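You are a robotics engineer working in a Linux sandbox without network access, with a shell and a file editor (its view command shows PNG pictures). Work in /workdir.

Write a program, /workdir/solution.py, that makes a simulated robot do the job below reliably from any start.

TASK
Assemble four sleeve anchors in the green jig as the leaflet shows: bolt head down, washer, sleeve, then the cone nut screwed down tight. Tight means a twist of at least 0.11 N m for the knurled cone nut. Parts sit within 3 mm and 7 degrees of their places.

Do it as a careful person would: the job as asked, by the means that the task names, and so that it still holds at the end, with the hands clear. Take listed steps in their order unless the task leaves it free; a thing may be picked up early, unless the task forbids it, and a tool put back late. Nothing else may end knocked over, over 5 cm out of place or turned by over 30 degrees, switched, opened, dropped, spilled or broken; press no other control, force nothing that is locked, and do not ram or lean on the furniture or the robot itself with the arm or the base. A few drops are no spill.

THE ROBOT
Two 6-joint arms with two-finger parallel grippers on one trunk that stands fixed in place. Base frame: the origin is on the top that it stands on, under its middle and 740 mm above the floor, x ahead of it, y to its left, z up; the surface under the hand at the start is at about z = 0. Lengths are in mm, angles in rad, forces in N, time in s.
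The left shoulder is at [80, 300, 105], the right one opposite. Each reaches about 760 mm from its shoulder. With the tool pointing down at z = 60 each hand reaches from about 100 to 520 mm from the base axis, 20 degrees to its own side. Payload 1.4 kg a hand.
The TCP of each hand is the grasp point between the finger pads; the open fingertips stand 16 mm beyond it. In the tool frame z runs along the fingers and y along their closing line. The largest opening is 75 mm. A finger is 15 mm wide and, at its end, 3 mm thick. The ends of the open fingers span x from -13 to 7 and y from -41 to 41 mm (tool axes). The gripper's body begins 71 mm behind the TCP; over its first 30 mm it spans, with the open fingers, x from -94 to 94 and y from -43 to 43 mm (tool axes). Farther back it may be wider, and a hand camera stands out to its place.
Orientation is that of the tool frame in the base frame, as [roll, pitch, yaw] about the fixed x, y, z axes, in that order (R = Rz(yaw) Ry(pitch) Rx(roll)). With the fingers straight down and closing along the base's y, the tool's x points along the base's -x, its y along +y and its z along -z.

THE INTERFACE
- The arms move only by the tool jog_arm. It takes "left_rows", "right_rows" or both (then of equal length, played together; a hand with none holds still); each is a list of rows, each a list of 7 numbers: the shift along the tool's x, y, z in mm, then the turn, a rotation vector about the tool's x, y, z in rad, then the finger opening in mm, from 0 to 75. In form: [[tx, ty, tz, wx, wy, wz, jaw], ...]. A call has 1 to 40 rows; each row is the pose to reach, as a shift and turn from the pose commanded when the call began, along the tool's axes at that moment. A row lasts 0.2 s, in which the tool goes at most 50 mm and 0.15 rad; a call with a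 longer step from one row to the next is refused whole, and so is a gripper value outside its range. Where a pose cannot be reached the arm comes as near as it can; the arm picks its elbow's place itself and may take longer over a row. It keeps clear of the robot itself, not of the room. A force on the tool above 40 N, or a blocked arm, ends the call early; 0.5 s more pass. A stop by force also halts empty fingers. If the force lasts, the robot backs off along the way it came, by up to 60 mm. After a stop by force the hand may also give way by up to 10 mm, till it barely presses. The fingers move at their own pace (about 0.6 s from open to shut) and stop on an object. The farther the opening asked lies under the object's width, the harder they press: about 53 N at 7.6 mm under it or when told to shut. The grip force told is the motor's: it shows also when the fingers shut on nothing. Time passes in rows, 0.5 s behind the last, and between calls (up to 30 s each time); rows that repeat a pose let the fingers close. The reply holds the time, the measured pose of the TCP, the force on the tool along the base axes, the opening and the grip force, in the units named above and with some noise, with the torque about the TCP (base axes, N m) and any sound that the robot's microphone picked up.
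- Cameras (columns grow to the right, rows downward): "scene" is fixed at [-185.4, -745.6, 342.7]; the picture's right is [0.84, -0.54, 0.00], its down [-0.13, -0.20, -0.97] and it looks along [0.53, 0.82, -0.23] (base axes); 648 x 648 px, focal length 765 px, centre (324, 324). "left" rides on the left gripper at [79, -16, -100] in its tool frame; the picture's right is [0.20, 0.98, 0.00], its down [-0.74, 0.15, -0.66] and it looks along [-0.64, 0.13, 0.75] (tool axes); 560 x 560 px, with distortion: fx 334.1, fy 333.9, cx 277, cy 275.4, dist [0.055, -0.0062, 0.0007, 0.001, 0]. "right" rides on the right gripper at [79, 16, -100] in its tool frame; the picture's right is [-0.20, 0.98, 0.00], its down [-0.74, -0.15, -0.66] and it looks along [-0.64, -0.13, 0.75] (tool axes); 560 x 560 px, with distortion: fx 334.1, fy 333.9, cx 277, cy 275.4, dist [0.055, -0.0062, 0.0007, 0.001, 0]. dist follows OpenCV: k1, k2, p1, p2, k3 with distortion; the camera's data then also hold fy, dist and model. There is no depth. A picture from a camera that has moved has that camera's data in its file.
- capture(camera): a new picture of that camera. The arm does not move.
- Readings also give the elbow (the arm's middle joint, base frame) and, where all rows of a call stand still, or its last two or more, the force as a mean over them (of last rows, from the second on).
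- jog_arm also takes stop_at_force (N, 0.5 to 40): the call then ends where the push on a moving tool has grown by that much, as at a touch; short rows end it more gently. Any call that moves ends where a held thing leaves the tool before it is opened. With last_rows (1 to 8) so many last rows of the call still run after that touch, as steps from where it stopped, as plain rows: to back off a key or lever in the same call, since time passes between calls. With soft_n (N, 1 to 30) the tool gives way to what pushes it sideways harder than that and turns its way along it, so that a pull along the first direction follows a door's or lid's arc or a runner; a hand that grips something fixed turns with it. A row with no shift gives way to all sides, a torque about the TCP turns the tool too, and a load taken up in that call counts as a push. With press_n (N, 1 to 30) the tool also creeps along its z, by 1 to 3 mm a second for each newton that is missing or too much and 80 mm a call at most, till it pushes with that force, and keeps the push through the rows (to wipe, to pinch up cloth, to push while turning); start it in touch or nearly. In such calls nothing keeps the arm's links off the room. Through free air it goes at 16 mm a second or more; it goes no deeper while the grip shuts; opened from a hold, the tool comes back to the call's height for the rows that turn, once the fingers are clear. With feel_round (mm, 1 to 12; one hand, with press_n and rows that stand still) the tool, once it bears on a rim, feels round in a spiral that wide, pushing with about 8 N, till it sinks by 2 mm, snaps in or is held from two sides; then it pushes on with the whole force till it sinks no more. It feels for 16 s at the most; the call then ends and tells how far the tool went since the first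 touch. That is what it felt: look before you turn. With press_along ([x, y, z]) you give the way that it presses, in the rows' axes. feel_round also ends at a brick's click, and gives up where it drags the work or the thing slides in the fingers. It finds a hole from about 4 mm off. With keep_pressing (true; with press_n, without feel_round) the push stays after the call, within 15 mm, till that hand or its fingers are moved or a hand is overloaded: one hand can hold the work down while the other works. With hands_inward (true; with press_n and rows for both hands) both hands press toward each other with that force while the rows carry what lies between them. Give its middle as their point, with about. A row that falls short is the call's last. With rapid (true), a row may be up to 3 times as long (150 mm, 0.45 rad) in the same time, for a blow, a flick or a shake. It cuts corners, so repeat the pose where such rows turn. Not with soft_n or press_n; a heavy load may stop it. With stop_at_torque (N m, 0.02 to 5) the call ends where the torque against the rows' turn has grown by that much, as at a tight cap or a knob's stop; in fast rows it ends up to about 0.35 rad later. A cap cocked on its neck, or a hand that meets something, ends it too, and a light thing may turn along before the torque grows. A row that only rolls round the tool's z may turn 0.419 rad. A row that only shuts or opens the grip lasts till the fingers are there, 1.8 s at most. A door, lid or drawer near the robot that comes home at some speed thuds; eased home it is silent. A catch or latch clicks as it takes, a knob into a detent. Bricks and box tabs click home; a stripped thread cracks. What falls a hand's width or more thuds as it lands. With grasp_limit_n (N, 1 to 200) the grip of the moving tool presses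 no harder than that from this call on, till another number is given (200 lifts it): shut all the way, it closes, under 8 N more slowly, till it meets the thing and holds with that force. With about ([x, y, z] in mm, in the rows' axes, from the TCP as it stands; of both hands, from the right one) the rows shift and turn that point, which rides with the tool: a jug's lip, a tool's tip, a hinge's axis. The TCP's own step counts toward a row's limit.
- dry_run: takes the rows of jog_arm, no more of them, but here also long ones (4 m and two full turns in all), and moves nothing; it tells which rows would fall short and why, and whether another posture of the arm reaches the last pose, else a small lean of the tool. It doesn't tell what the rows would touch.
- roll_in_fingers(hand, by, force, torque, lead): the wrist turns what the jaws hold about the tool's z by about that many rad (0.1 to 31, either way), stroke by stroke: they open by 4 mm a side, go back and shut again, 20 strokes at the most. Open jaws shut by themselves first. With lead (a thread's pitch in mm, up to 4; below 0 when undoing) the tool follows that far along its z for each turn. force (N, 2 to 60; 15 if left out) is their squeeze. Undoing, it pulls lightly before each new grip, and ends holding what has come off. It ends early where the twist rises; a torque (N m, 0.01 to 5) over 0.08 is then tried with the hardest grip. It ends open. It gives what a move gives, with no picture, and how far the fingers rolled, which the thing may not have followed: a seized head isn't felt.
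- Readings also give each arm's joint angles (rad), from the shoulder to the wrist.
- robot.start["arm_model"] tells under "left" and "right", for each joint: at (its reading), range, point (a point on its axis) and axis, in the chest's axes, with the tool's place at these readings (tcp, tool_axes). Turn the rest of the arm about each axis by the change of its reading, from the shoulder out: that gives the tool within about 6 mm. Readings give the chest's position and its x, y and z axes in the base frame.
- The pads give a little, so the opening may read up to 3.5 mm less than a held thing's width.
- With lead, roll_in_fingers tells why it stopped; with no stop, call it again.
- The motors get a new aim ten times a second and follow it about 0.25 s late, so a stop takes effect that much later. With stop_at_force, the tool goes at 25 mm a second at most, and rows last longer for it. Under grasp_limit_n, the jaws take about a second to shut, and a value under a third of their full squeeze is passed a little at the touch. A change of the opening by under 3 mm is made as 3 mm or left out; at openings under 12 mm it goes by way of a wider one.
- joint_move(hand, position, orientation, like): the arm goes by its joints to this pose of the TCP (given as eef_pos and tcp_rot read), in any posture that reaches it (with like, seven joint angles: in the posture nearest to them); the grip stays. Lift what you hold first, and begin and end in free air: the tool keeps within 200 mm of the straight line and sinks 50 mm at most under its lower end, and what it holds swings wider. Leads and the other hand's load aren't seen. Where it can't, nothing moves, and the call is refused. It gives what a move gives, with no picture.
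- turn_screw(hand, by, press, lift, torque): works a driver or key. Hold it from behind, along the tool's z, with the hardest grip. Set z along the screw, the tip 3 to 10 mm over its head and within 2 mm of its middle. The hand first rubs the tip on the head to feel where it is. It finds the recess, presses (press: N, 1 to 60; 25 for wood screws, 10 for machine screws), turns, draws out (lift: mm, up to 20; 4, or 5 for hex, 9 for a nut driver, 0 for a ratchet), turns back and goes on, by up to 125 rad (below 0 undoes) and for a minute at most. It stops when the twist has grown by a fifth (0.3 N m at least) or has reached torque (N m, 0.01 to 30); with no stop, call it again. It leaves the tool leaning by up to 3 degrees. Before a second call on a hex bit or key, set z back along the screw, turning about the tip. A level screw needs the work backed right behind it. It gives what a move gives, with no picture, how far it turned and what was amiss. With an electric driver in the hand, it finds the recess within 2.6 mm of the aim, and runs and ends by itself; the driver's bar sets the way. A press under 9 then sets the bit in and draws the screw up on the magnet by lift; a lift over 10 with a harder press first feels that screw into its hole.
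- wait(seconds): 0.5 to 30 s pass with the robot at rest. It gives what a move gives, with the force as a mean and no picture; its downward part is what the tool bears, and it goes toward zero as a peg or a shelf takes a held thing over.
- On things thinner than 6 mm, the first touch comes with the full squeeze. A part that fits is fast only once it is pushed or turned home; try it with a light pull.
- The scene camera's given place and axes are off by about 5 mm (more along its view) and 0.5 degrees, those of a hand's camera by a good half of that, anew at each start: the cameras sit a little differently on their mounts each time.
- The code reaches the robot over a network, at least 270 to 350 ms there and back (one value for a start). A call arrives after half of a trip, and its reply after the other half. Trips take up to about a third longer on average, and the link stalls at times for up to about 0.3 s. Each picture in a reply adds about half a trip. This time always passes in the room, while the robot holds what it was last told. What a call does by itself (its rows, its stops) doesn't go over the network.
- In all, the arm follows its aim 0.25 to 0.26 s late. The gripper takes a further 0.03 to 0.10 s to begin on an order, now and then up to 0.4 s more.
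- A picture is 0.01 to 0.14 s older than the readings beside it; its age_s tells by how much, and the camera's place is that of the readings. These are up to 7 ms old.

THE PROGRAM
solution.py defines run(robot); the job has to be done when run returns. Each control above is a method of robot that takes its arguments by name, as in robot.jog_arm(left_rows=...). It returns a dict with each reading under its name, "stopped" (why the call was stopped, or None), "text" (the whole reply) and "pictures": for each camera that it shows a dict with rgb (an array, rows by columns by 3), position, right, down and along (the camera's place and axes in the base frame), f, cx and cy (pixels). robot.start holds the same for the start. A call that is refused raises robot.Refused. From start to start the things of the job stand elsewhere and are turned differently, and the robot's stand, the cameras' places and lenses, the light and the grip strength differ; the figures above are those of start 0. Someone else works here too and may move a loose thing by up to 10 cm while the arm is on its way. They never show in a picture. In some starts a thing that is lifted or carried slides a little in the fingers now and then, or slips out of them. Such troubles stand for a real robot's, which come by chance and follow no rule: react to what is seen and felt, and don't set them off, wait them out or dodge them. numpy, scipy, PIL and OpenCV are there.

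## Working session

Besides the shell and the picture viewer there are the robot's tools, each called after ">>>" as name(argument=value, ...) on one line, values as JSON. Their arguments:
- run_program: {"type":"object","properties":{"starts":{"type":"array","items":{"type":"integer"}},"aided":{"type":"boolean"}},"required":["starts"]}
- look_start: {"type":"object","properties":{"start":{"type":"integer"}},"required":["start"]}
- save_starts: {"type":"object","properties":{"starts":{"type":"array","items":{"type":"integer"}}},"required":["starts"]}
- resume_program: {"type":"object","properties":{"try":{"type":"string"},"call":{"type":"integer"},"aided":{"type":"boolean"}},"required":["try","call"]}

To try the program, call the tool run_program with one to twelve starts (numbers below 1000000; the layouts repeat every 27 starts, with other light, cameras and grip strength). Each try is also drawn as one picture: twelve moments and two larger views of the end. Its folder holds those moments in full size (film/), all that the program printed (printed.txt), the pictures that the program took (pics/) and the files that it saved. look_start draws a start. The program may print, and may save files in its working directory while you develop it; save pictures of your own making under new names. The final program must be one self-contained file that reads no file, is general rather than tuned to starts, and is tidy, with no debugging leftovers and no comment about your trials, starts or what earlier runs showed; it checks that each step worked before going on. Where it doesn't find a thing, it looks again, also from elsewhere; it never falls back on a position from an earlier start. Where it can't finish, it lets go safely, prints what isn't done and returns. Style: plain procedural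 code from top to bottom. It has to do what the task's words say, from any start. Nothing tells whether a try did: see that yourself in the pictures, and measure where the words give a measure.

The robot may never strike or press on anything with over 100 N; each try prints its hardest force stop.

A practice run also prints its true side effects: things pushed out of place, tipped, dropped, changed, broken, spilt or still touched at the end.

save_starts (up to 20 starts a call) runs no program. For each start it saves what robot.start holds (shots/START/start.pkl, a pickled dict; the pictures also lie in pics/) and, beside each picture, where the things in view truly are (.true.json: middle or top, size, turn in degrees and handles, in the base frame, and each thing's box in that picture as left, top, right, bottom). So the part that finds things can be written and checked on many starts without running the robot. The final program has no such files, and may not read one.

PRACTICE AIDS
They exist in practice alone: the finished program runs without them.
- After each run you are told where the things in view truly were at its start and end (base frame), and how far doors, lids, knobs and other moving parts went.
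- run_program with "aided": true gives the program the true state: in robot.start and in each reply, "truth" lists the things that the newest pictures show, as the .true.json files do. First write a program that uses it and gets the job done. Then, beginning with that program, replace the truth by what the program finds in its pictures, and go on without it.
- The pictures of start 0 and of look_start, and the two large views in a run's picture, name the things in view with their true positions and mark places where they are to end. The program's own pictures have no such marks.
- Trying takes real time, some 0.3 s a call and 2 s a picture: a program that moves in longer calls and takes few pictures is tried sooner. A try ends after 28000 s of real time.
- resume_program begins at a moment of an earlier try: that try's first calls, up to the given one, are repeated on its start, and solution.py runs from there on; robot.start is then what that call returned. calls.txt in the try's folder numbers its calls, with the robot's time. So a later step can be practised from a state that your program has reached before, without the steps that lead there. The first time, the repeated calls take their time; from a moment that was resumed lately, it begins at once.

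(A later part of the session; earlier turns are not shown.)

```bash
cd /workdir; cat src/p5_handle.py; cat src/zdev.py
```

```text
# ---------------------------------------------------------------- handling

GRIP_FORCE, HARDEST = 25.0, 200.0
LEAD = 1.75 / (2 * np.pi)       # mm for each rad that the nut turns
TWISTS = (0.2, 0.2, 0.17, 0.14)  # N m to tighten with; less is asked only if the fingers slip before they reach it


def set_jaw(hand, jaw, force=GRIP_FORCE):
    return play(hand, [aimed(hand)], jaw, free=False, grasp_limit_n=force)


def miss_at(hand, T, point):
    """How far a point that rides with the tool is from where the pose T would have it."""
    return spot(true_pose(hand), point) - spot(T, point)


def settle(hand, T, point, within, rise=10.0):
    """Come down to the pose T, anew if need be, till a point that rides with the tool is within so many mm."""
    for attempt in range(5):
        here = true_pose(hand, aimed(hand))
        over = raised(T, max(min(here[2, 3] - T[2, 3], 25), rise))
        path = np.vstack([straight(hand, here, over, 4)[0], straight(hand, over, T, 8)[0]])
        play(hand, paced(hand, path, 7.0))
        miss = miss_at(hand, T, point)
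        say("settle", attempt, miss)
        if np.hypot(*miss[:2]) < within * (1 + 0.25 * attempt) and abs(miss[2]) < 1.6 + 0.2 * attempt:
            return
    if np.linalg.norm(miss) > 4:
        raise Trouble("the hand does not come to its place")


def rise_clear(hand, height, jaw=None):
    """Lift the tool straight up till its TCP is at a height, or as near to that as the arm can."""
    here = true_pose(hand, aimed(hand))
    rises = np.arange(max(height - here[2, 3], 0), 0, -8.0)
    rises = rises[motor_angles(hand, raised(here, rises))[1] > 0.01] if len(rises) else rises
    if len(rises):
        glide(hand, raised(here, rises[0]), 12.0, jaw)


def come_near(hand, T, jaw=None):
    """On the way to a low pose, stop where the hand is still above all things, and look. Gives the view, or None."""
    make_way(hand)
    balls = tool_balls(hand, jaw or arms[hand]["opening"], load_of(hand))
    way, lowest = unit(Z - T[:3, 2]), (apply(T, balls[:, :3])[:, 2] - balls[:, 3]).min()
    poses = shifted(T, np.outer([1, 0.8, 0.6, 0.4], way) * (TALLEST - lowest) / way[2])
    clear = feasible(hand, poses, balls, obstacles(hand), 0.01)[1]
    if lowest > TALLEST - 15 or clear.max() < 3:
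        return None
    travel(hand, poses[np.argmax(clear >= 3)], jaw)
    return look(hand)


def check_part(view, part, shift, grace=0.0):
    """Fit a resting part to a picture and note its pose. It is forgotten if it isn't where it should show."""
    kind = part["kind"]
    pose, good, shown = fit_every_way([view], kind, part["pose"], shift, part)
    say("check", kind, view["fixtures"], view["missed"], gap(part["pose"], pose)[:3], round(good, 2), round(shown, 2))
    if shown > 0.5 and good < FAIR[kind] - grace:
        forget(part)
        world["mistaken"].append(middle(kind, part["pose"]))
        raise Trouble("the %s is not where it was" % kind)
    if good > FAIR[kind]:
        flipped, part["pose"] = pose[:3, 2] @ part["pose"][:3, 2] < 0, pose
        if flipped:
            raise Trouble("the nut points the other way")


def check_grip(hand, view, shift, pitch):
    """See how the held part lies in the fingers. It may have slid, and a bolt may have turned."""
    part = arms[hand]["held"]
    grip, good = fit_grip(view, part, shift, pitch)
    if good < 0.62:
        grip, good = max((grip, good), fit_grip(view, part, 4.0, 10 * DEG), key=lambda fit: fit[1])
    say("grip", gap(part["grip"], grip)[:3], gap(part["grip"], grip)[3:] / DEG, round(good, 2), "open", arms[hand]["opening"])
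    if good > 0.43:
        part["grip"] = grip
    for turn in (20 * DEG, -20 * DEG) if part["kind"] == "bolt" else ():
        other, better = fit_grip(view, part, shift, pitch, turn)
        if better > good + 0.04:
            say("head turned", round(good, 2), round(better, 2))
            grip, good = other, better
    if good < 0.43:
        raise Trouble("the %s does not show well in the fingers" % part["kind"])
    part["grip"] = grip


def take(plan):
    """Look at a part from above, pick it up and see how it lies in the fingers."""
    hand, part, jaw = plan["hand"], plan["part"], plan["jaw"]
    kind, arm, part["pose"] = part["kind"], arms[hand], plan["pose"]
    say("TAKE", hand, kind, middle(kind, part["pose"]).round(), "pitch", round(np.arctan2(-plan["grip"][0, 2], -plan["grip"][2, 2]) / DEG), "rating", round(plan["rating"], 2), "relay" if plan["rests"] else "")

    def tool_pose():
        return along_axis(kind, middle(kind, part["pose"]), part["pose"][:3, 2], plan["pose"][:3, 0]) @ inv(plan["grip"])

    view = come_near(hand, raised(tool_pose(), LIFT), jaw + 14)
    if view is not None:
        check_part(view, part, 3.0, 0.08)
    travel(hand, raised(tool_pose(), LIFT), jaw + 14)
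    check_part(look(hand), part, 2.0)
    T, arm["jaw"] = tool_pose(), jaw
    settle(hand, T, [0, 0, 8], 1.3)
    if kind == "washer" and spot(plan["grip"], BITE[kind] * Z)[2] > 15:
        glide(hand, raised(T, -3.0), 3.0, free=False)
    grip = inv(true_pose(hand)) @ part["pose"]
    set_jaw(hand, 0)
    say("shut", arm["opening"], miss_at(hand, T, [0, 0, 8]), arm["force"])
    if not -4 < arm["opening"] - width_in(kind, grip) < 1.5:
        raise Trouble("the fingers missed the %s" % kind)
    bite = local_points(plan["grip"], 10 * Z)[2]
    part.update(pose=None, grip=shifted(grip, -Y * spot(grip, bite * Z)[1]))
    arm["held"] = part
    if plan["slide"].any():
        glide(hand, shifted(T, plan["slide"] + 2 * Z), 6.0, free=False)
    glide(hand, shifted(T, plan["slide"] + LIFT * Z), 8.0, free=False)
    check_grip(hand, look(hand), 1.0, 3 * DEG)


def put_down(hand, rests):
    """Set the held part on the table at the best of some resting places, and see that it stays there."""
    part = arms[hand]["held"]
    kind = part["kind"]
    goals, ratings = rate_puts(hand, part, part["grip"], rests)
    if ratings.max() < -3:
        raise Trouble("there is no place for the %s" % kind)
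    goal = goals[(ratings + world["random"].normal(size=len(ratings)) * 0.08 * world["troubles"]).argmax()]
    say("PUT", hand, kind, middle(kind, goal).round(), rests["tilt"], round(ratings.max(), 2))

    def tool_pose():
        return goal @ inv(resting_grip(kind, part["grip"], rests["tilt"]))

    make_way(hand)
    travel(hand, raised(tool_pose(), LIFT))
    check_grip(hand, look(hand), 0.7, 2 * DEG)
    T, point = tool_pose(), part["grip"][:3, 3]
    glide(hand, raised(T, -2.5), 5.0, free=False)
    miss = miss_at(hand, T, point)
    say("put", miss, arms[hand]["force"])
    if miss[2] > 5:
        raise Trouble("the %s does not reach the table" % kind)
    if miss[2] > -1.5:
        glide(hand, raised(T, miss[2] - 0.5), 3.0, free=False)
    part.update(pose=shifted(goal, miss_at(hand, T, point) * [1, 1, 0]), rested=part["rested"] + [rests["tilt"]])
    arms[hand]["held"] = None
    set_jaw(hand, jaw_for(kind, part["grip"]))
    glide(hand, raised(T, LIFT), 8.0)
    check_part(look(hand), part, 2.0)


def check_jig(view):
    if view is not None and "jig" not in view["fixtures"]:
        raise Trouble("the jig does not show where it was")


def bolt_offset(view, socket):
    """How far the tip of the bolt in a socket stands aside from the socket's axis."""
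    bolt = stack_of(socket).get("bolt")
    if bolt is None:
        return np.zeros(3)
    pose, good, shown = fit_part([view], "bolt", bolt["pose"], 0.3, bolt, 0.9 * DEG)
    offset = (spot(pose, LENGTH["bolt"] * Z) - socket_pose(socket, 0)[:3, 3]) * [1, 1, 0]
    say("bolt under", offset, round(good, 2), round(shown, 2))
    return offset * (good > 0.55 and np.linalg.norm(offset) > 0.6)


def turn_about(hand, axis, grip, angles, heights, pace=0.13, **options):
    """Turn the tool about an upright axis, from one angle and height of the gripped part to another."""
    angles, heights = np.linspace(*angles, 40), np.linspace(*heights, 40)
    path = motor_angles(hand, holding(raised(axis, heights), angles, grip))[0]
    return play(hand, paced(hand, np.vstack([aimed(hand), path]), 10.0, pace), free=False, **options)


def seat(hand, socket):
    """Put the held part into a socket or over the bolt in it, and see that it sits."""
    arm, part = arms[hand], arms[hand]["held"]
    kind, entry = part["kind"], ENTRY[part["kind"]]
    ratings = rate_seats(hand, part, socket, part["grip"]) + world["random"].normal(size=36) * 0.08 * world["troubles"]
    ratings -= 0.1 * effort(hand, motor_angles(hand, holding(socket_pose(socket, entry), ROUND, part["grip"]))[0])
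    every = 6 if kind == "bolt" else 1
    if ratings[::every].max() < -1:
        raise Trouble("the socket is out of reach")
    angle, offset = ROUND[::every][ratings[::every].argmax()], np.zeros(3)
    say("SEAT", hand, kind, socket, round(ratings[::every].max(), 2))

    def tool_at(height):
        return holding(shifted(socket_pose(socket, height), offset), angle, part["grip"])

    hover = entry + HOVERS[int(motor_angles(hand, tool_at(entry + HOVERS[0]))[1] < 0.03)]
    view = come_near(hand, tool_at(hover))
    if view is not None and "jig" in view["missed"]:
        check_jig(view)
    travel(hand, tool_at(hover))
    inside = max(entry - 6, LET_GO[kind])
    for _ in range(3):
        view = look(hand)
        check_jig(view)
        check_grip(hand, view, 0.6, 1.5 * DEG)
        offset = bolt_offset(view, socket)
        settle(hand, tool_at(entry + 4), part["grip"][:3, 3], 0.8)
        glide(hand, tool_at(inside), 3.5, free=False)
        check_grip(hand, look(hand), 1.0, 1.5 * DEG)
        end = local_points(socket_pose(socket, 0), spot(true_pose(hand), part["grip"][:3, 3]))
        say("inside", end - [0, 0, inside], arm["force"])
        if end[2] < entry - (0.6 if kind == "nut" else 3) and np.hypot(*end[:2]) < 3.5:
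            break
        glide(hand, tool_at(hover), 8.0, free=False)
    else:
        raise Trouble("the %s does not go in" % kind)
    if kind == "nut":
        fit = np.roll(rate_round(hand, part, socket, part["grip"], [0]) > 0.6, -round(angle / ROUND[1]))[::-1]
        turn = ROUND[max(np.argmin(np.r_[fit[:12], False]), 3)]
        turn_about(hand, shifted(socket_pose(socket, 0), offset), part["grip"], (angle, angle - turn), (inside, inside), 0.08)
        say("first turn", round(turn, 2))
        height = end[2] - turn * LEAD
    else:
        offset, height = np.zeros(3), SEAT[kind]
        glide(hand, tool_at(LET_GO[kind]), 9.0, free=False)
        say("down", miss_at(hand, tool_at(LET_GO[kind]), part["grip"][:3, 3]), arm["force"])
        if miss_at(hand, tool_at(LET_GO[kind]), part["grip"][:3, 3])[2] > 5:
            raise Trouble("the %s sticks on its way down" % kind)
    part.update(pose=socket_pose(socket, height), socket=socket)
    arm["held"] = None
    set_jaw(hand, jaw_for(kind, part["grip"], 9))
    rise_clear(hand, TALLEST + 32)
    if not sits([look(hand)], part):
        raise Trouble("the %s does not show in its place" % kind)


def sits(views, part):
    """Whether pictures show a part in its place in the jig. A nut may be anywhere on the thread; its height is noted."""
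    kind, axis = part["kind"], socket_pose(part["socket"], 0)
    pose, good, shown = fit_part(views, kind, part["pose"], 0.8, part, 1.5 * DEG, 1.5)
    place = local_points(axis, middle(kind, pose)) - [0, 0, SEAT[kind] + LENGTH[kind] / 2]
    lean = np.arccos(min(pose[2, 2], 1))
    say("sits", kind, place, round(lean / DEG, 1), round(good, 2), round(shown, 2))
    if good < FAIR[kind] or np.hypot(*place[:2]) > 2.5 or lean > 5 * DEG or not -2 < place[2] < (12 if kind == "nut" else 2):
        return False
    part["pose"] = socket_pose(part["socket"], SEAT[kind] + place[2] * (kind == "nut"))
    return True


def screw_down(socket):
    """Run a nut down, stroke by stroke, and tighten it till two strokes in a row stop at the twist asked for."""
    hand, grip, first, last = plan_strokes(socket)
    nut, jaw = stack_of(socket)["nut"], jaw_for("nut", grip)
    say("SCREW", hand, socket, round(first - last, 2))

    def tool_at(rise):
        return holding(raised(nut["pose"], rise), first, grip)

    make_way(hand)
    travel(hand, tool_at(18), jaw + 6)
    arms[hand]["jaw"], stops, slips, stalls = jaw, 0, 0, 0
    while slips < len(TWISTS) and stalls < 4:
        before, view = nut["pose"][2, 3], look(hand)
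        if not sits([view], nut):
            raise Trouble("the nut does not show on its bolt")
        height, axis, miss = nut["pose"][2, 3], socket_pose(socket, 0), miss_at(hand, tool_at(0), 7 * Z)
        if np.hypot(*miss[:2]) > 1.8 or abs(miss[2]) > 2.5:
            settle(hand, tool_at(0), 7 * Z, 1.3, 5.0)
        left = max(height - SEAT["nut"], 0)
        down, hard = left < 0.45, left < 0.45 or stalls > 1
        set_jaw(hand, 0, HARDEST if hard else GRIP_FORCE)
        if not -4 < arms[hand]["opening"] - 2 * RADIUS["nut"] < 1.5:
            raise Trouble("the fingers missed the nut")
        twist = TWISTS[slips] + np.clip(-arms[hand]["torque"][2], 0, 0.05) if hard else 0.11
        sink = min(left, (first - last) * LEAD)
        reply = turn_about(hand, axis, grip, (first, last), (height - 0.7, height - 0.7 - sink), 0.06 if down else 0.13, stop_at_torque=twist)
        held = inv(axis) @ true_pose(hand) @ grip
        now = first - (first - np.arctan2(held[1, 0], held[0, 0]) + 0.5) % (2 * np.pi) + 0.5
        bound = "torque grew" in (reply["stopped"] or "")
        say("stroke", round(height, 2), "turned", round(first - now, 2), "hard" if hard else "", "BOUND" if bound else "", miss, held[:3, 3], arms[hand]["force"], arms[hand]["torque"])
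        set_jaw(hand, jaw)
        nut["pose"] = socket_pose(socket, max(height - (first - now) * LEAD, SEAT["nut"]))
        down = nut["pose"][2, 3] < SEAT["nut"] + 0.8
        stops = stops + 1 if hard and bound and down and (stops == 0 or first - now < 1.2) else int(hard and bound and down)
        slips += hard and not bound and left < 0.45 and first - last > left / LEAD + 1.5
        stalls += not down and (bound or height > before + 0.7)
        if stops == 2:
            nut["twist"] = TWISTS[slips]
            rise_clear(hand, TALLEST + 32)
            return
        turn_about(hand, axis, grip, (now, first), (height - sink, nut["pose"][2, 3]))
    raise Trouble("the nut does not come tight")


# ---- development logging (not part of the final program)
import pickle, copy, time, traceback
_LOG = []
_DROPS = globals().get('_DROPS', {})
_run = run
_OFF = _RESUME[0] if '_RESUME' in globals() else 0
def say(*a):
    with open('say.txt', 'a') as f: print('[%d %.0fs]' % (len(_LOG) + _OFF, _LOG[-1]['t']) if _LOG else '', *a, file=f)
def _snap(): return copy.deepcopy(({a: b for a, b in world.items() if a not in ('robot', 'views', 'dbg', 'slopes')}, arms))
class _Robot:
    def __init__(s, robot): s.robot = robot; s.start = robot.start; s.Refused = robot.Refused; s.t = 0; s.shut = None; s.rng = np.random.default_rng(int(abs(robot.start['left_contact_force'][2] * 1000) + robot.start['left_eef_pos'][0] * 10))
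    def drop(s, k):
        hand = 'left' if 'left_rows' in k else 'right'; part = arms[hand]['held']; rows = np.array(k[hand + '_rows'])
        if part is None or len(rows) < 7 or rows[0, 6] > 0 or len(k) > 1 or s.rng.random() > _DROPS.get(part['kind'], 0): return k
        at = s.rng.integers(2, len(rows) - 2); rows[at:, 6] = 45; say('INJECT', part['kind'], at, len(rows))
        s.shut = {hand + '_rows': [[0.] * 7]}
        return {hand + '_rows': rows.tolist()}
    def __getattr__(s, name):
        def call(**k):
            snap = _snap() if name == 'capture' else None
            if name == 'jog_arm' and _DROPS: k = s.drop(k)
            r = getattr(s.robot, name)(**k)
            if name == 'jog_arm' and s.shut: r = s.robot.jog_arm(**s.shut); s.shut = None
            s.t = r.get('t', s.t)
            e = {a: b for a, b in r.items() if a != 'pictures'}
            e['pictures'] = {c: {a: b for a, b in p.items() if a != 'rgb'} for c, p in r.get('pictures', {}).items()}
            _LOG.append(dict(name=name, args=k, reply=e, snap=snap, t=s.t, cpu=time.process_time()))
            if r.get('stopped'): say('STOPPED', r['stopped'])
            if name == 'jog_arm' and ('sound' in r['text'] or 'thud' in r['text'] or 'hear' in r['text']): say('SOUND', r['text'][-200:])
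            return r
        return call
def run(robot):
    np.set_printoptions(precision=2, suppress=True, linewidth=200)
    try:
        if _OFF:
            w, a = pickle.loads(zlib.decompress(base64.b64decode(_RESUME[1]))); world.update(w); arms.update(a); world['robot'] = _Robot(robot)
            resumed(world['robot'])
        else: _run(_Robot(robot))
    except Exception:
        say(traceback.format_exc()); print(traceback.format_exc()[-160:])
    finally:
        st = dict(robot.start, offset=_OFF); st['pictures'] = {c: {a: b for a, b in p.items() if a != 'rgb'} for c, p in st.get('pictures', {}).items()}
        pickle.dump((st, _LOG, _snap()), open('log.pkl', 'wb'))
        print('cpu', round(time.process_time()), 'calls', len(_LOG))
```

```bash
cd /workdir; cat src/p3_motion.py
```

```text
# ---------------------------------------------------------------- clearance
# The arm and its load are balls (x, y, z, radius). All else is blocks with rounded upright corners.

def balls_along(a, b, count):
    return np.linspace(a, b, count)


def finger_balls():
    """The tips are made a little thin: their place is known best, so they may come nearer to things."""
    levels = np.array([13.6, 10, 6, 1, -5, -12, -20, -29, -39, -50])
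    radius = np.interp(-levels, [-14, 12, 40, 55], [1.7, 3.9, 9.6, 12.5])
    back = np.interp(-levels, [-15, 12, 38, 50], [-6.8, -28, -52, -78]) + radius
    rows = [balls_along([6.5 - r, r, z, r], [x, r, z, r], 5) for z, r, x in zip(levels, radius, back)]
    balls = np.vstack(rows + [[[-82, 8, -61, 9], [-82, 20, -61, 9]]])
    balls[balls[:, 2] > 0, 3] -= 1.5
    return balls


FINGER_BALLS = finger_balls()
BODY_BALLS = np.vstack([np.c_[grid([-82, -60, -38, -16, -3], [-31, -10, 10, 31]), np.tile([-74, 13], (20, 1))],
                        [[-44, 0, -105, 33], [-44, 0, -140, 33], [-78, 0, -100, 21]]])
PART_BALLS = {
    "bolt": np.vstack([balls_along([0, 0, 8, 6], [0, 0, 74.5, 6], 10), np.c_[polygon(7, 4, 6), np.full(6, 4)]]),
    "washer": np.c_[polygon(13, 2, 14), np.full(14, 2)],
    "sleeve": np.vstack([balls_along([0, 0, 9, 9], [0, 0, 49, 9], 6)] + [np.c_[polygon(6, z, 6), np.full(6, 3)] for z in (3, 55)]),
    "nut": np.vstack([np.c_[polygon(4.4, 3, 6), np.full(6, 3)], np.c_[polygon(5.4, 16, 6), np.full(6, 4)], [[0, 0, 10, 9.3]]])}


def tool_balls(hand, opening, load=None):
    """The gripper and its camera, and a load (kind, pose in the tool's frame)."""
    finger, camera = FINGER_BALLS + [0, opening / 2, 0, 0], CAMERA_MOUNT[hand][:3, 3]
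    balls = [finger, finger * [1, -1, 1, 1], BODY_BALLS, balls_along([-5, camera[1] / 3, -125, 8], [*camera, 8], 6),
             [[*(camera + [2, 0, -3]), 18], [*(camera * [1, 1.2, 1.1]), 19]]]
    if load is not None:
        balls.append(np.c_[apply(load[1], PART_BALLS[load[0]][:, :3]), PART_BALLS[load[0]][:, 3]])
    return np.vstack(balls)


def link_balls(hand, q):
    """The wrist with the motor that stands out from it, the forearm, which is cranked, and the elbow."""
    _, points, axes = chain(hand, q)
    elbow, wrist, centre = points[..., 2, :], points[..., 3, :], points[..., 4, :]
    crank = elbow + 58 * unit(np.cross(wrist - elbow, axes[..., 2, :]))
    centres = [centre, centre - 66 * SIDE[hand] * axes[..., 4, :], wrist, elbow]
    centres += [wrist + (crank - wrist) * share for share in (0.22, 0.48, 0.74, 1)]
    return np.stack(centres, -2), np.array([48, 44, 48, 55, 40, 40, 40, 45.0])


def block(pose, half, corner=0.0, owner=None):
    half = np.array(half, float)
    return dict(back=inv(pose), middle=pose[:3, 3], half=half, corner=corner, owner=owner, extent=np.abs(pose[:3, :3]) @ half)


def column(pose, radius, low, high, owner=None):
    return block(pose @ frame(p=[0, 0, (low + high) / 2]), [radius, radius, (high - low) / 2], radius, owner)


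MAST = [column(np.eye(4), 50, 0, 55), column(np.eye(4), 32, 55, 112), column(frame(spin(Y, -0.33), 87 * Z), 20, 0, 700)]


def part_blocks(part, pose):
    spans = {"bolt": [(6.2, 0, 80.5), (11, 0, 8)], "washer": [(15, 0, 4)], "sleeve": [(9, 0, 58)], "nut": [(9.4, 0, 20)]}
    return [column(pose, *span, owner=part) for span in spans[part["kind"]]]


def things(pegs=True):
    """The fixtures and the parts that are not held."""
    pieces = {"jig": [(0, 0, 105, 35, 20, 0)] + [(x, 0, 18, 18, 28, 18) for x in SOCKETS],
              "rack": [(0, 0, 115, 60, 12, 0), (0, 32, 110, 20, 28, 0)] + [(x, -32, 5, 5, 24, 5) for x in PEGS * pegs],
              "board": [(0, 0, 115, 60, 12, 0)] + [(x, y, 5, 5, top, 5) for x in PEGS * pegs for y, top in ((32, 31), (-32, 18))]}
    blocks = [block(fixture_pose(name) @ frame(p=[x, y, top / 2]), [a, b, top / 2], corner, name)
              for name in sorted(world["found"]) for x, y, a, b, top, corner in pieces[name]]
    return blocks + [box for part in world["parts"] if part["pose"] is not None for box in part_blocks(part, part["pose"])]


def leaflet_block():
    """The leaflet's stand; till it has been found, all that lies far ahead."""
    if world["leaflet"] is None:
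        return block(frame(p=[885, 0, 0]), [500, 2000, 2000])
    return block(world["leaflet"] @ frame(spin(Y, LEAN)) @ frame(p=[96, 0, 130]), [100, 218, 160])


def obstacles(hand):
    """All that the arm has to keep clear of. Till the table has been looked over, it keeps high."""
    other = HANDS[hand == "left"]
    blocks = [block(frame(p=[0, 0, -500]), [2000, 2000, 500 + world["ceiling"]], owner="table"), *MAST,
              column(frame(p=arms[other]["foot"] * [1, 1, 0]), 58, 0, 160), column(frame(p=arms[other]["foot"]), 75, 55, 330)]
    blocks += [block(frame(p=arm["foot"] * [1, 1, 0]), [42, 102, 5]) for arm in arms.values()]
    blocks += [leaflet_block(), block(true_pose(other) @ frame(p=[0, 0, -75]), [100, 70, 95], 40, other)]
    blocks += [block(frame(p=centre), [radius] * 3, radius, other) for centre, radius in zip(*link_balls(other, arms[other]["q"]))]
    return blocks + things()


def block_distance(box, points):
    local = np.abs(points @ box["back"][:3, :3].T + box["back"][:3, 3]) - box["half"]
    flat = local[..., :2] + box["corner"]
    side = np.linalg.norm(np.maximum(flat, 0), axis=-1) + np.minimum(flat.max(-1), 0) - box["corner"]
    return np.hypot(np.maximum(side, 0), np.maximum(local[..., 2], 0)) + np.minimum(np.maximum(side, local[..., 2]), 0)


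def own_clearance(hand, q, far):
    """How far the gripper is from the robot itself. The robot reckons with wide open fingers and with its readings."""
    poses, points, _ = chain(hand, q)
    foot, balls, out = arms[hand]["foot"], tool_balls(hand, 75), np.full(len(q), far)
    places = spot(poses, [-20, 0, -60])
    near = (np.linalg.norm(places - foot, axis=1) < 215 + far) | (np.hypot(*places.T[:2]) < 180 + far)
    if near.any():
        tool, shoulder, upper = apply(poses[near], balls[:, :3]), points[near, 1:2], points[near, 2:3] - points[near, 1:2]
        share = np.clip(((tool - shoulder) * upper).sum(-1) / (upper ** 2).sum(-1), 0, 1)
        room = [np.linalg.norm(tool - shoulder - share[..., None] * upper, axis=-1) - np.interp(share, [0, 0.3], [48, 36])]
        room += [block_distance(box, tool) for box in MAST + [block(frame(p=foot * [1, 1, 0]), [40, 103, 57])]]
        out[near] = np.minimum((np.min(room, 0) - balls[:, 3]).min(1) - 3, far)
    return out


def clearances(hand, q, balls, blocks, far=25.0, high=25.0):
    """For each posture (rows) the clearance from each block, and last from the robot itself.

    They are counted up to far, and up to high for the first block, which as a rule is the table.
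    """
    out = np.tile(np.r_[high, np.full(len(blocks), far)], (len(q), 1))
    for centres, radii in ((apply(true_pose(hand, q), balls[:, :3]), balls[:, 3]), link_balls(hand, q)):
        least, most = (centres - radii[:, None]).min(1), (centres + radii[:, None]).max(1)
        for k, box in enumerate(blocks):
            extent = box["extent"] + (far if k else high)
            near = np.flatnonzero(((least < box["middle"] + extent) & (most > box["middle"] - extent)).all(1))
            if len(near):
                out[near, k] = np.minimum(out[near, k], (block_distance(box, centres[near]) - radii).min(1))
    out[:, -1] = own_clearance(hand, q, far)
    return out


def load_of(hand):
    part = arms[hand]["held"]
    return None if part is None else (part["kind"], part["grip"])


def width_in(kind, grip):
    """How wide a part is between the fingers, which hold it across or else by its ends."""
    return LENGTH[kind] if abs(grip[1, 2]) > 0.7 else 2 * RADIUS[kind]


def has_slipped(hand):
    return arms[hand]["held"] is not None and arms[hand]["opening"] < width_in(*load_of(hand)) - 6


# ---------------------------------------------------------------- moving

class Trouble(Exception):
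    """A step could not be done as planned."""


def play(hand, q, jaw=None, free=True, **options):
    """Take the arm through the postures q, one to a row. With free, the tool is known to touch nothing."""
    arm, reply = arms[hand], None
    arm["jaw"] = arm["jaw"] if jaw is None else float(np.clip(jaw, 0, 75))
    for first in range(0, len(q), 40):
        poses = chain(hand, np.array(q[first:first + 40]))[0]
        steps = inv(arm["aim"]) @ poses
        rows = np.c_[steps[:, :3, 3], rotvec(steps[:, :3, :3]), np.full(len(steps), arm["jaw"])]
        reply = note_reading(world["robot"].jog_arm(**{hand + "_rows": rows.tolist()}, **options))
        miss = gap(poses[-1], arm["read"])
        if "out of reach" in reply["text"]:
            reply = dict(reply, stopped=reply["stopped"] or "out of reach")
        if reply["stopped"] or free and (np.abs(miss[:3]).max() > 14 or np.abs(miss[3:]).max() > 5 * DEG):
            arm["aim"] = arm["read"]
            break
        arm["aim"] = nudged(poses[-1], miss * 0.25 * free, poses[-1][:3, 3])
    if has_slipped(hand):
        raise Trouble("the %s has left the fingers" % arm["held"]["kind"])
    return reply


def aimed(hand):
    return ideal_angles(hand, arms[hand]["aim"])[0]


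def paced(hand, path, step, turn=0.11):
    """Postures along a path of postures, one to a row, starting and ending gently."""
    poses = chain(hand, path)[0]
    moves = gap(poses[:-1], poses[1:])
    rows = np.maximum(np.linalg.norm(moves[:, :3], axis=1) / step, np.linalg.norm(moves[:, 3:], axis=1) / turn)
    rows = np.r_[0, np.cumsum(np.maximum(rows, np.abs(np.diff(path, axis=0)).max(1) / 0.14) + 1e-9)]
    count = int(rows[-1] + 1.9) if rows[-1] > 1 else 1
    speed = np.minimum(1, np.minimum(np.arange(count) + 1.2, count - np.arange(count)) / 2)
    along = np.cumsum(speed) / speed.sum() * rows[-1]
    return np.stack([np.interp(along, rows, joint) for joint in path.T], 1)


def straight(hand, A, B, count=12):
    """The postures, and the room that the joints have left, along a straight way of the tool."""
    way = gap(A, B)
    return motor_angles(hand, nudged(A, np.linspace(0, 1, count)[:, None] * way, A[:3, 3]))


def glide(hand, T, step=12.0, jaw=None, free=True, **options):
    """Move the tool in a straight line to the true pose T."""
    path, room = straight(hand, true_pose(hand, aimed(hand)), T)
    if room[-1] < -0.02:
        raise Trouble("a pose is out of reach")
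    limits = arms[hand]["range"]
    return play(hand, paced(hand, np.clip(path, limits[:, 0], limits[:, 1]), step), jaw, free, **options)


def way_through(corners, count=36):
    """A smooth path from the first to the last of four postures, drawn toward the middle two."""
    t = np.linspace(0, 1, count)[:, None]
    weights = np.hstack([(1 - t) ** 3, 3 * t * (1 - t) ** 2, 3 * t * t * (1 - t), t ** 3])
    return weights @ corners


def find_way(hand, goal, opening, height):
    """A clear path of postures to the goal, or None. Near its ends it may be as close to things as they are."""
    start, limits, blocks = aimed(hand), arms[hand]["range"], obstacles(hand)
    balls = tool_balls(hand, opening, load_of(hand))
    margin, taper = np.r_[max(height - world["ceiling"], 14), np.full(len(blocks), 14.0)], np.r_[0.3, np.full(len(blocks), 0.2)]
    ends = clearances(hand, np.array([start, goal]), balls, blocks, 15.0, margin[0] + 2)
    raise_tool, rng = np.array([0, -0.3, -0.05, 0.15, 0, 0]), world["random"]
    for scatter, count in ((0, 1), (0.05, 14), (0.15, 24), (0.3, 30), (0.5, 30)):
        shares = np.array([1, 2]) / 3 if count == 1 else np.sort(rng.uniform(-0.1, 1.1, (count, 2)))
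        inner = start + shares.reshape(count, 2, 1) * (goal - start) + rng.normal(size=(count, 2, 6)) * scatter * [0.6, 0.6, 1, 1, 0.7, 1]
        inner += rng.uniform(0, 1, (count, 2, 1)) * raise_tool * (count > 1) * (1 + 3 * scatter)
        inner = np.clip(inner, limits[:, 0] + 0.03, limits[:, 1] - 0.03)
        paths = way_through(np.concatenate([np.tile(start, (count, 1, 1)), inner, np.tile(goal, (count, 1, 1))], 1))
        places = chain(hand, paths)[0][..., :3, 3]
        strides = np.linalg.norm(np.diff(places, axis=1), axis=-1) + 60 * np.abs(np.diff(paths, axis=1)).max(-1)
        for k in np.argsort(strides.sum(1)):
            done = np.r_[0, np.cumsum(strides[k])]
            along = np.linspace(0, done[-1], int(done[-1] / 7) + 3)
            path = np.stack([np.interp(along, done, joint) for joint in paths[k].T], 1)
            need = np.minimum(ends[0] + taper * along[:, None], ends[1] + taper * along[::-1, None]) - 1.5
            need = np.minimum(need, np.where(ends[0] < 0, ends[0] - 2, margin))
            clear = clearances(hand, path, balls, blocks, 15.0, margin[0] + 2)
            if (clear >= need).all() and ideal_angles(hand, chain(hand, path)[0])[1].min() > 4:
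                return path
    return None


def travel(hand, T, jaw=None):
    """Take the tool to the true pose T by a clear way."""
    arm = arms[hand]
    arm["fix"] = np.eye(4)
    goal, room = motor_angles(hand, T)
    ways = (find_way(hand, goal, max(arm["opening"], jaw or 0), height) for height in (62.0, 14.0) if room > -0.01)
    path = next((way for way in ways if way is not None), None)
    stopped = "there is no clear way" if path is None else play(hand, paced(hand, path, 30.0), jaw)["stopped"]
    if stopped or np.linalg.norm(true_pose(hand)[:3, 3] - T[:3, 3]) > 16:
        arm["shunned"].append(T)
        raise Trouble("the arm did not get there: %s" % (stopped or "it fell short"))


def feasible(hand, poses, balls, blocks, margin):
    """The postures for many poses of the tool, and the least clearance of each; below 0 where out of reach."""
    q, room = motor_angles(hand, poses)
    clear, reach = np.full(len(q), -1.0), room > margin
    if reach.any():
        clear[reach] = clearances(hand, q[reach], balls, blocks).min(1)
    return q, clear, room


def effort(hand, q):
    return np.abs((q - arms[hand]["q"]) * [1.5, 1, 1, 1, 1, 0.7]).max(-1)


def view_poses(hand, target, distance, heading=None):
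    """Tool poses that show the target, the best first. heading is the way that the camera should face."""
    rng, count = world["random"], 700
    lean = rng.normal(size=(count, 3)) * [0.3, 0.3, 0]
    R = rot(lean) @ spin(Z, rng.uniform(-np.pi, np.pi, count)) @ spin(Y, np.pi)
    mount = camera_mount(hand, arm_error(hand))
    ray = R @ mount[:3, :3] @ unit(np.array([0, -0.45, 1]))
    poses = frame(R, target - ray * distance * rng.uniform(0.85, 1.15, (count, 1)) - R @ mount[:3, 3])
    q, clear, _ = feasible(hand, poses, tool_balls(hand, 75, load_of(hand)), obstacles(hand), 0.04)
    cost = 0.3 * effort(hand, q) + 1.2 * np.arccos(-ray[:, 2])
    if heading is not None:
        cost += 0.6 * np.abs(wrap(np.arctan2(-R[:, 1, 0], -R[:, 0, 0]) - heading))
    return [poses[k] for k in np.argsort(cost) if clear[k] > 16]


def look(hand, search=False):
    """Take a picture with a hand's camera, and find the camera's place from it."""
    arm = arms[hand]
    view = make_view(hand, world["robot"].capture(camera=hand)["pictures"][hand])
    if not arm["mounted"] and arm["opening"] > 70:
        arm["mounted"] = calibrate_mount(view)
    loosen(0.04)
    locate(view, search)
    return view


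def park(hand):
    """Have an arm stand high at its own side."""
    for swing in (-0.75, -0.5, -1.0):
        if not arms[hand]["parked"]:
            try:
                travel(hand, chain(hand, np.array([swing, -0.05, 1.0, 1.45, np.pi / 2, 0]))[0], None if arms[hand]["held"] else 75)
                arms[hand]["parked"] = True
            except Trouble:
                continue


def make_way(hand):
    park(HANDS[hand == "left"])
    arms[hand]["parked"] = False


def look_at(target, distance, heading=None, hands=HANDS):
    """Go where a camera shows a place on the table, and search its picture. Gives the view in a list, if there is one."""
    target = np.r_[target[:2], 10.0]
    for hand in sorted(hands, key=lambda hand: np.linalg.norm(arms[hand]["foot"] - target) - 150 * bool(arms[hand]["held"])):
        make_way(hand)
        for T in view_poses(hand, target, distance, heading)[:3]:
            try:
                travel(hand, T, None if arms[hand]["held"] else 75)
            except Trouble:
                continue
            return [look(hand, True)]
    return []
```

```bash
cd /workdir; ls runs | tail -15; for d in runs/020*; do echo $d; done | head -3; f=$(ls -d runs/*020*1014* 2>/dev/null | head -1); echo $f; grep -n "SCREW\|stroke\|TROUBLE" $f/say.txt | cut -c1-150 | tail -75
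```

```text
019_start22
019_start24
019_start25
019_start26
019_start3
020_start1000
020_start1003
020_start1004
020_start1005
020_start1006
020_start1007
020_start1008
020_start1014
020_start1018
020_start999
runs/020_start1000
runs/020_start1003
runs/020_start1004
runs/020_start1014
195:[249 508s] TROUBLE the sleeve has left the fingers 
252:[297 596s] SCREW right 0 4.28
256:[303 620s] stroke 99.74 turned 4.26   [-2.23 -1.92 16.61] [-0.86  0.35 98.45] [1.2 1.1 2.3] [-0.04  0.02  0.02]
258:[308 639s] stroke 99.09 turned 4.26   [ 0.34 -0.52 -1.2 ] [ 0.2  -0.61 96.47] [-0.1  1.   0.5] [-0.04  0.    0.04]
260:[313 659s] stroke 97.87 turned 4.25   [-0.7  -0.76 -0.31] [-0.42 -0.33 97.16] [ 0.1 -0.9  3.4] [-0.03 -0.04  0.02]
262:[318 678s] stroke 96.7 turned 4.26   [-0.54 -0.71  0.05] [ 0.1  -0.12 94.97] [0.7 0.1 4.8] [-0.04 -0.06  0.05]
264:[323 697s] stroke 95.74 turned 4.26   [ 0.77 -0.25 -0.99] [-0.73  0.11 94.41] [1.  0.8 4.5] [-0.02 -0.03  0.05]
266:[328 716s] stroke 94.48 turned 4.26   [-0.07 -0.6  -1.16] [-0.19  0.15 92.29] [-0.3 -1.4 -0.4] [ 0.03 -0.01  0.02]
268:[333 735s] stroke 93.68 turned 4.25   [ 0.5  -0.02 -1.72] [-0.72  0.77 90.43] [0.6 2.1 0. ] [0.04 0.04 0.03]
271:[338 754s] stroke 92.38 turned 3.79  BOUND [ 0.22 -0.95 -0.92] [ 0.34 -0.03 90.38] [-1.1 -1.9  1.3] [ 0.02 -0.02 -0.01]
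274:[343 766s] stroke 91.27 turned 0.08  BOUND [-0.61  0.24 -0.9 ] [-0.36 -0.01 90.99] [0.7 2.1 1.7] [-0.01  0.03  0.  ]
277:[348 772s] stroke 91.05 turned 0.18 hard BOUND [-1.01 -0.64 -1.04] [-0.95 -0.11 90.65] [0.4 1.  2. ] [ 0.02  0.05 -0.06]
280:[353 778s] stroke 91.3 turned 0.21 hard BOUND [ 0.22 -0.54 -1.26] [-1.08  0.16 89.82] [0.  1.5 2.5] [-0.04  0.02 -0.02]
281:[355 781s] TROUBLE the nut does not come tight 
293:[362 802s] SCREW right 0 4.28
298:[369 826s] stroke 91.1 turned 0.2  BOUND [-1.9 -0.7 19.2] [ 0.02 -0.02 88.87] [-0.1  2.6  2.8] [-0.01  0.04 -0.02]
301:[374 833s] stroke 91.47 turned 0.2  BOUND [ 0.19 -1.12 -0.58] [ 0.12  0.47 91.13] [-0.8  2.2  2.2] [-0.02  0.05  0.  ]
304:[379 839s] stroke 91.54 turned 0.23 hard BOUND [-0.9  -1.34 -0.96] [-1.43  0.18 91.42] [0.6 1.6 2.1] [ 0.    0.05 -0.05]
307:[384 846s] stroke 91.09 turned 0.22 hard BOUND [-0.32 -0.45 -0.21] [-0.75 -0.2  90.82] [0.2 1.2 2.3] [ 0.    0.04 -0.04]
308:[386 849s] TROUBLE the nut does not come tight 
320:[393 869s] SCREW right 0 4.28
326:[401 894s] stroke 90.67 turned 0.25  BOUND [ 2.24 -1.26 16.6 ] [-0.2   0.73 89.9 ] [0.2 1.7 1.3] [0.   0.   0.01]
329:[406 901s] stroke 91.28 turned 0.27  BOUND [-0.56 -1.07 -1.23] [ 0.11  0.34 91.11] [-0.4  2.1  2. ] [ 0.    0.04 -0.03]
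332:[411 908s] stroke 91.18 turned 0.27  BOUND [-1.62 -0.65 -1.27] [-0.59  0.04 89.98] [-0.7  1.   2.8] [ 0.02  0.02 -0.02]
336:[417 916s] stroke 91.57 turned 0.28 hard BOUND [-1.39 -1.28 -1.29] [-0.13  0.43 91.66] [0.3 1.9 2.8] [ 0.    0.04 -0.03]
339:[422 923s] stroke 91.34 turned 0.29 hard BOUND [ 0.74 -1.54 -0.18] [-0.79  0.01 91.11] [0.4 1.3 2.1] [0.02 0.02 0.03]
340:[424 926s] TROUBLE the nut does not come tight 
352:[431 946s] SCREW left 0 4.28
359:[439 961s] stroke 90.43 turned 0.16 hard BOUND [-0.58  0.08 19.37] [ 0.01 -0.21 89.86] [ 0.6 -0.4  1.2] [ 0.05  0.   -0.01]
362:[444 968s] stroke 90.17 turned 0.18 hard BOUND [0.98 1.13 0.1 ] [ 0.36  0.46 90.74] [ 0.2 -1.1  0.9] [-0.02  0.02 -0.01]
378:[465 1011s] SCREW right 1 4.19
381:[470 1031s] stroke 99.05 turned 4.18   [-0.82 -0.31 17.61] [-1.04  0.19 97.24] [-0.2 -1.8 -0.1] [0.02 0.03 0.08]
383:[475 1051s] stroke 98.23 turned 4.18   [-1.45 -0.61 -0.3 ] [ 0.64 -0.29 96.43] [ 1.  -0.3  4.8] [-0.09 -0.05  0.03]
387:[482 1073s] stroke 97.12 turned 4.18   [-1.7  -0.88 -1.8 ] [ 0.37 -0.5  95.56] [1.1 1.5 3. ] [-0.01 -0.02  0.06]
389:[487 1093s] stroke 96.09 turned 4.18   [-0.93 -0.62 -0.54] [-0.48 -0.34 94.21] [1.3 1.8 2.5] [ 0.   -0.04  0.01]
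391:[492 1112s] stroke 94.88 turned 4.18   [-0.49 -0.36  0.36] [-0.07 -0.55 93.58] [2.1 1.2 4.3] [-0.12 -0.02  0.07]
393:[497 1132s] stroke 93.74 turned 4.18   [-0.61  0.02 -0.22] [ 0.41 -0.33 92.21] [0.5 1.7 3.6] [-0.08 -0.03  0.05]
395:[502 1151s] stroke 92.71 turned 4.18   [-0.98  0.28 -1.91] [ 0.08 -0.53 90.  ] [-0.5  0.  -1. ] [0.08 0.   0.03]
398:[507 1168s] stroke 91.37 turned 2.64  BOUND [-0.3  -0.82 -0.82] [ 0.13 -0.18 89.46] [-1.5 -2.5  0. ] [0.01 0.   0.  ]
401:[512 1178s] stroke 90.59 turned 0.13 hard BOUND [0.53 1.44 0.09] [-0.78  0.73 90.2 ] [-0.8  1.1  4. ] [0.   0.05 0.  ]
404:[517 1184s] stroke 90.61 turned 0.04 hard BOUND [-0.37 -1.05 -1.01] [-0.22 -0.79 89.69] [0.1 1.4 1.9] [-0.02  0.01 -0.01]
423:[540 1226s] SCREW right 2 4.19
426:[545 1248s] stroke 99.48 turned 4.18   [-0.41 -0.49 16.52] [-0.26  1.15 97.39] [1.1 1.2 2.7] [-0.04 -0.03  0.01]
428:[550 1268s] stroke 98.56 turned 4.18   [-0.25 -0.3  -1.31] [-0.4   0.14 96.5 ] [ 0.7 -0.6  3.2] [-0.02 -0.01  0.03]
430:[555 1287s] stroke 96.98 turned 4.19   [ 0.31 -0.4  -0.91] [-0.31  0.1  95.  ] [1.6 0.8 1.6] [-0.08 -0.04  0.07]
432:[560 1306s] stroke 95.79 turned 4.18   [-0.17  0.32 -1.34] [-0.68 -0.14 93.61] [0.6 1.9 0.9] [0.01 0.01 0.06]
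434:[565 1326s] stroke 95.08 turned 4.18   [-0.31 -0.06 -1.08] [-1.17  0.03 92.58] [1.4 1.1 2.2] [0.02 0.02 0.03]
436:[570 1346s] stroke 93.61 turned 4.19   [ 0.29  0.05 -0.43] [-0.78 -0.35 91.71] [1.3 1.6 4. ] [-0.05 -0.02  0.02]
438:[575 1365s] stroke 92.73 turned 4.18   [ 0.52 -0.38 -1.06] [-0.44  0.38 90.75] [0.7 1.1 3.9] [-0.02  0.01  0.03]
441:[580 1384s] stroke 91.33 turned 3.83  BOUND [ 0.87  0.3  -1.05] [-0.53 -0.19 89.16] [-0.7 -1.6  0.5] [-0.01  0.01 -0.03]
444:[585 1396s] stroke 90.42 turned 0.12 hard BOUND [ 0.11 -0.15 -0.13] [-0.35  0.38 90.13] [0.1 1.5 1.7] [ 0.02  0.01 -0.05]
447:[590 1403s] stroke 90.47 turned 0.12 hard BOUND [-0.08 -0.26 -1.25] [-0.3   0.04 89.29] [-0.3  1.8  1.6] [ 0.   -0.01 -0.03]
484:[642 1506s] SCREW right 3 4.19
488:[648 1527s] stroke 98.93 turned 4.18   [ 0.33 -0.98 17.79] [-1.78  0.33 97.4 ] [-0.6 -0.8  1. ] [0.02 0.   0.02]
490:[653 1546s] stroke 97.98 turned 4.17   [-1.34 -0.8  -2.02] [-0.01  0.08 96.  ] [0.5 0.6 2. ] [-0.04 -0.02  0.03]
492:[658 1565s] stroke 96.78 turned 4.17   [ 0.52 -1.05 -1.84] [-1.26  0.13 94.73] [2.5 1.2 0.9] [0.   0.01 0.04]
494:[663 1584s] stroke 95.77 turned 4.18   [-0.19 -0.21 -2.27] [-1.08 -0.27 92.63] [2.9 0.8 1.2] [ 0.01 -0.02  0.02]
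496:[668 1604s] stroke 94.33 turned 4.18   [-0.62 -0.82 -0.93] [-0.36 -0.23 91.98] [1.4 0.3 4.7] [-0.08  0.    0.05]
498:[673 1623s] stroke 93.34 turned 4.18   [-0.05 -0.16 -1.28] [-0.84  0.18 91.24] [0.7 0.8 1.1] [0.02 0.01 0.06]
500:[678 1642s] stroke 92.33 turned 4.18   [ 0.26  0.85 -2.25] [-1.05  0.2  89.05] [1.8 0.6 0.6] [0.04 0.01 0.03]
503:[683 1660s] stroke 91.29 turned 2.94  BOUND [-0.37  0.08 -0.87] [-0.38 -0.5  89.09] [-1.7 -1.9  0.6] [ 0.01 -0.02  0.02]
506:[688 1671s] stroke 89.97 turned 0.1 hard BOUND [ 1.35 -0.52 -0.1 ] [ 0.66  0.81 90.3 ] [1.1 1.2 2.7] [-0.01  0.01  0.  ]
509:[693 1678s] stroke 90.51 turned 0.03 hard BOUND [-0.88 -0.43 -1.46] [-0.7   0.09 88.87] [0.9 0.  0.4] [0.01 0.01 0.02]
```

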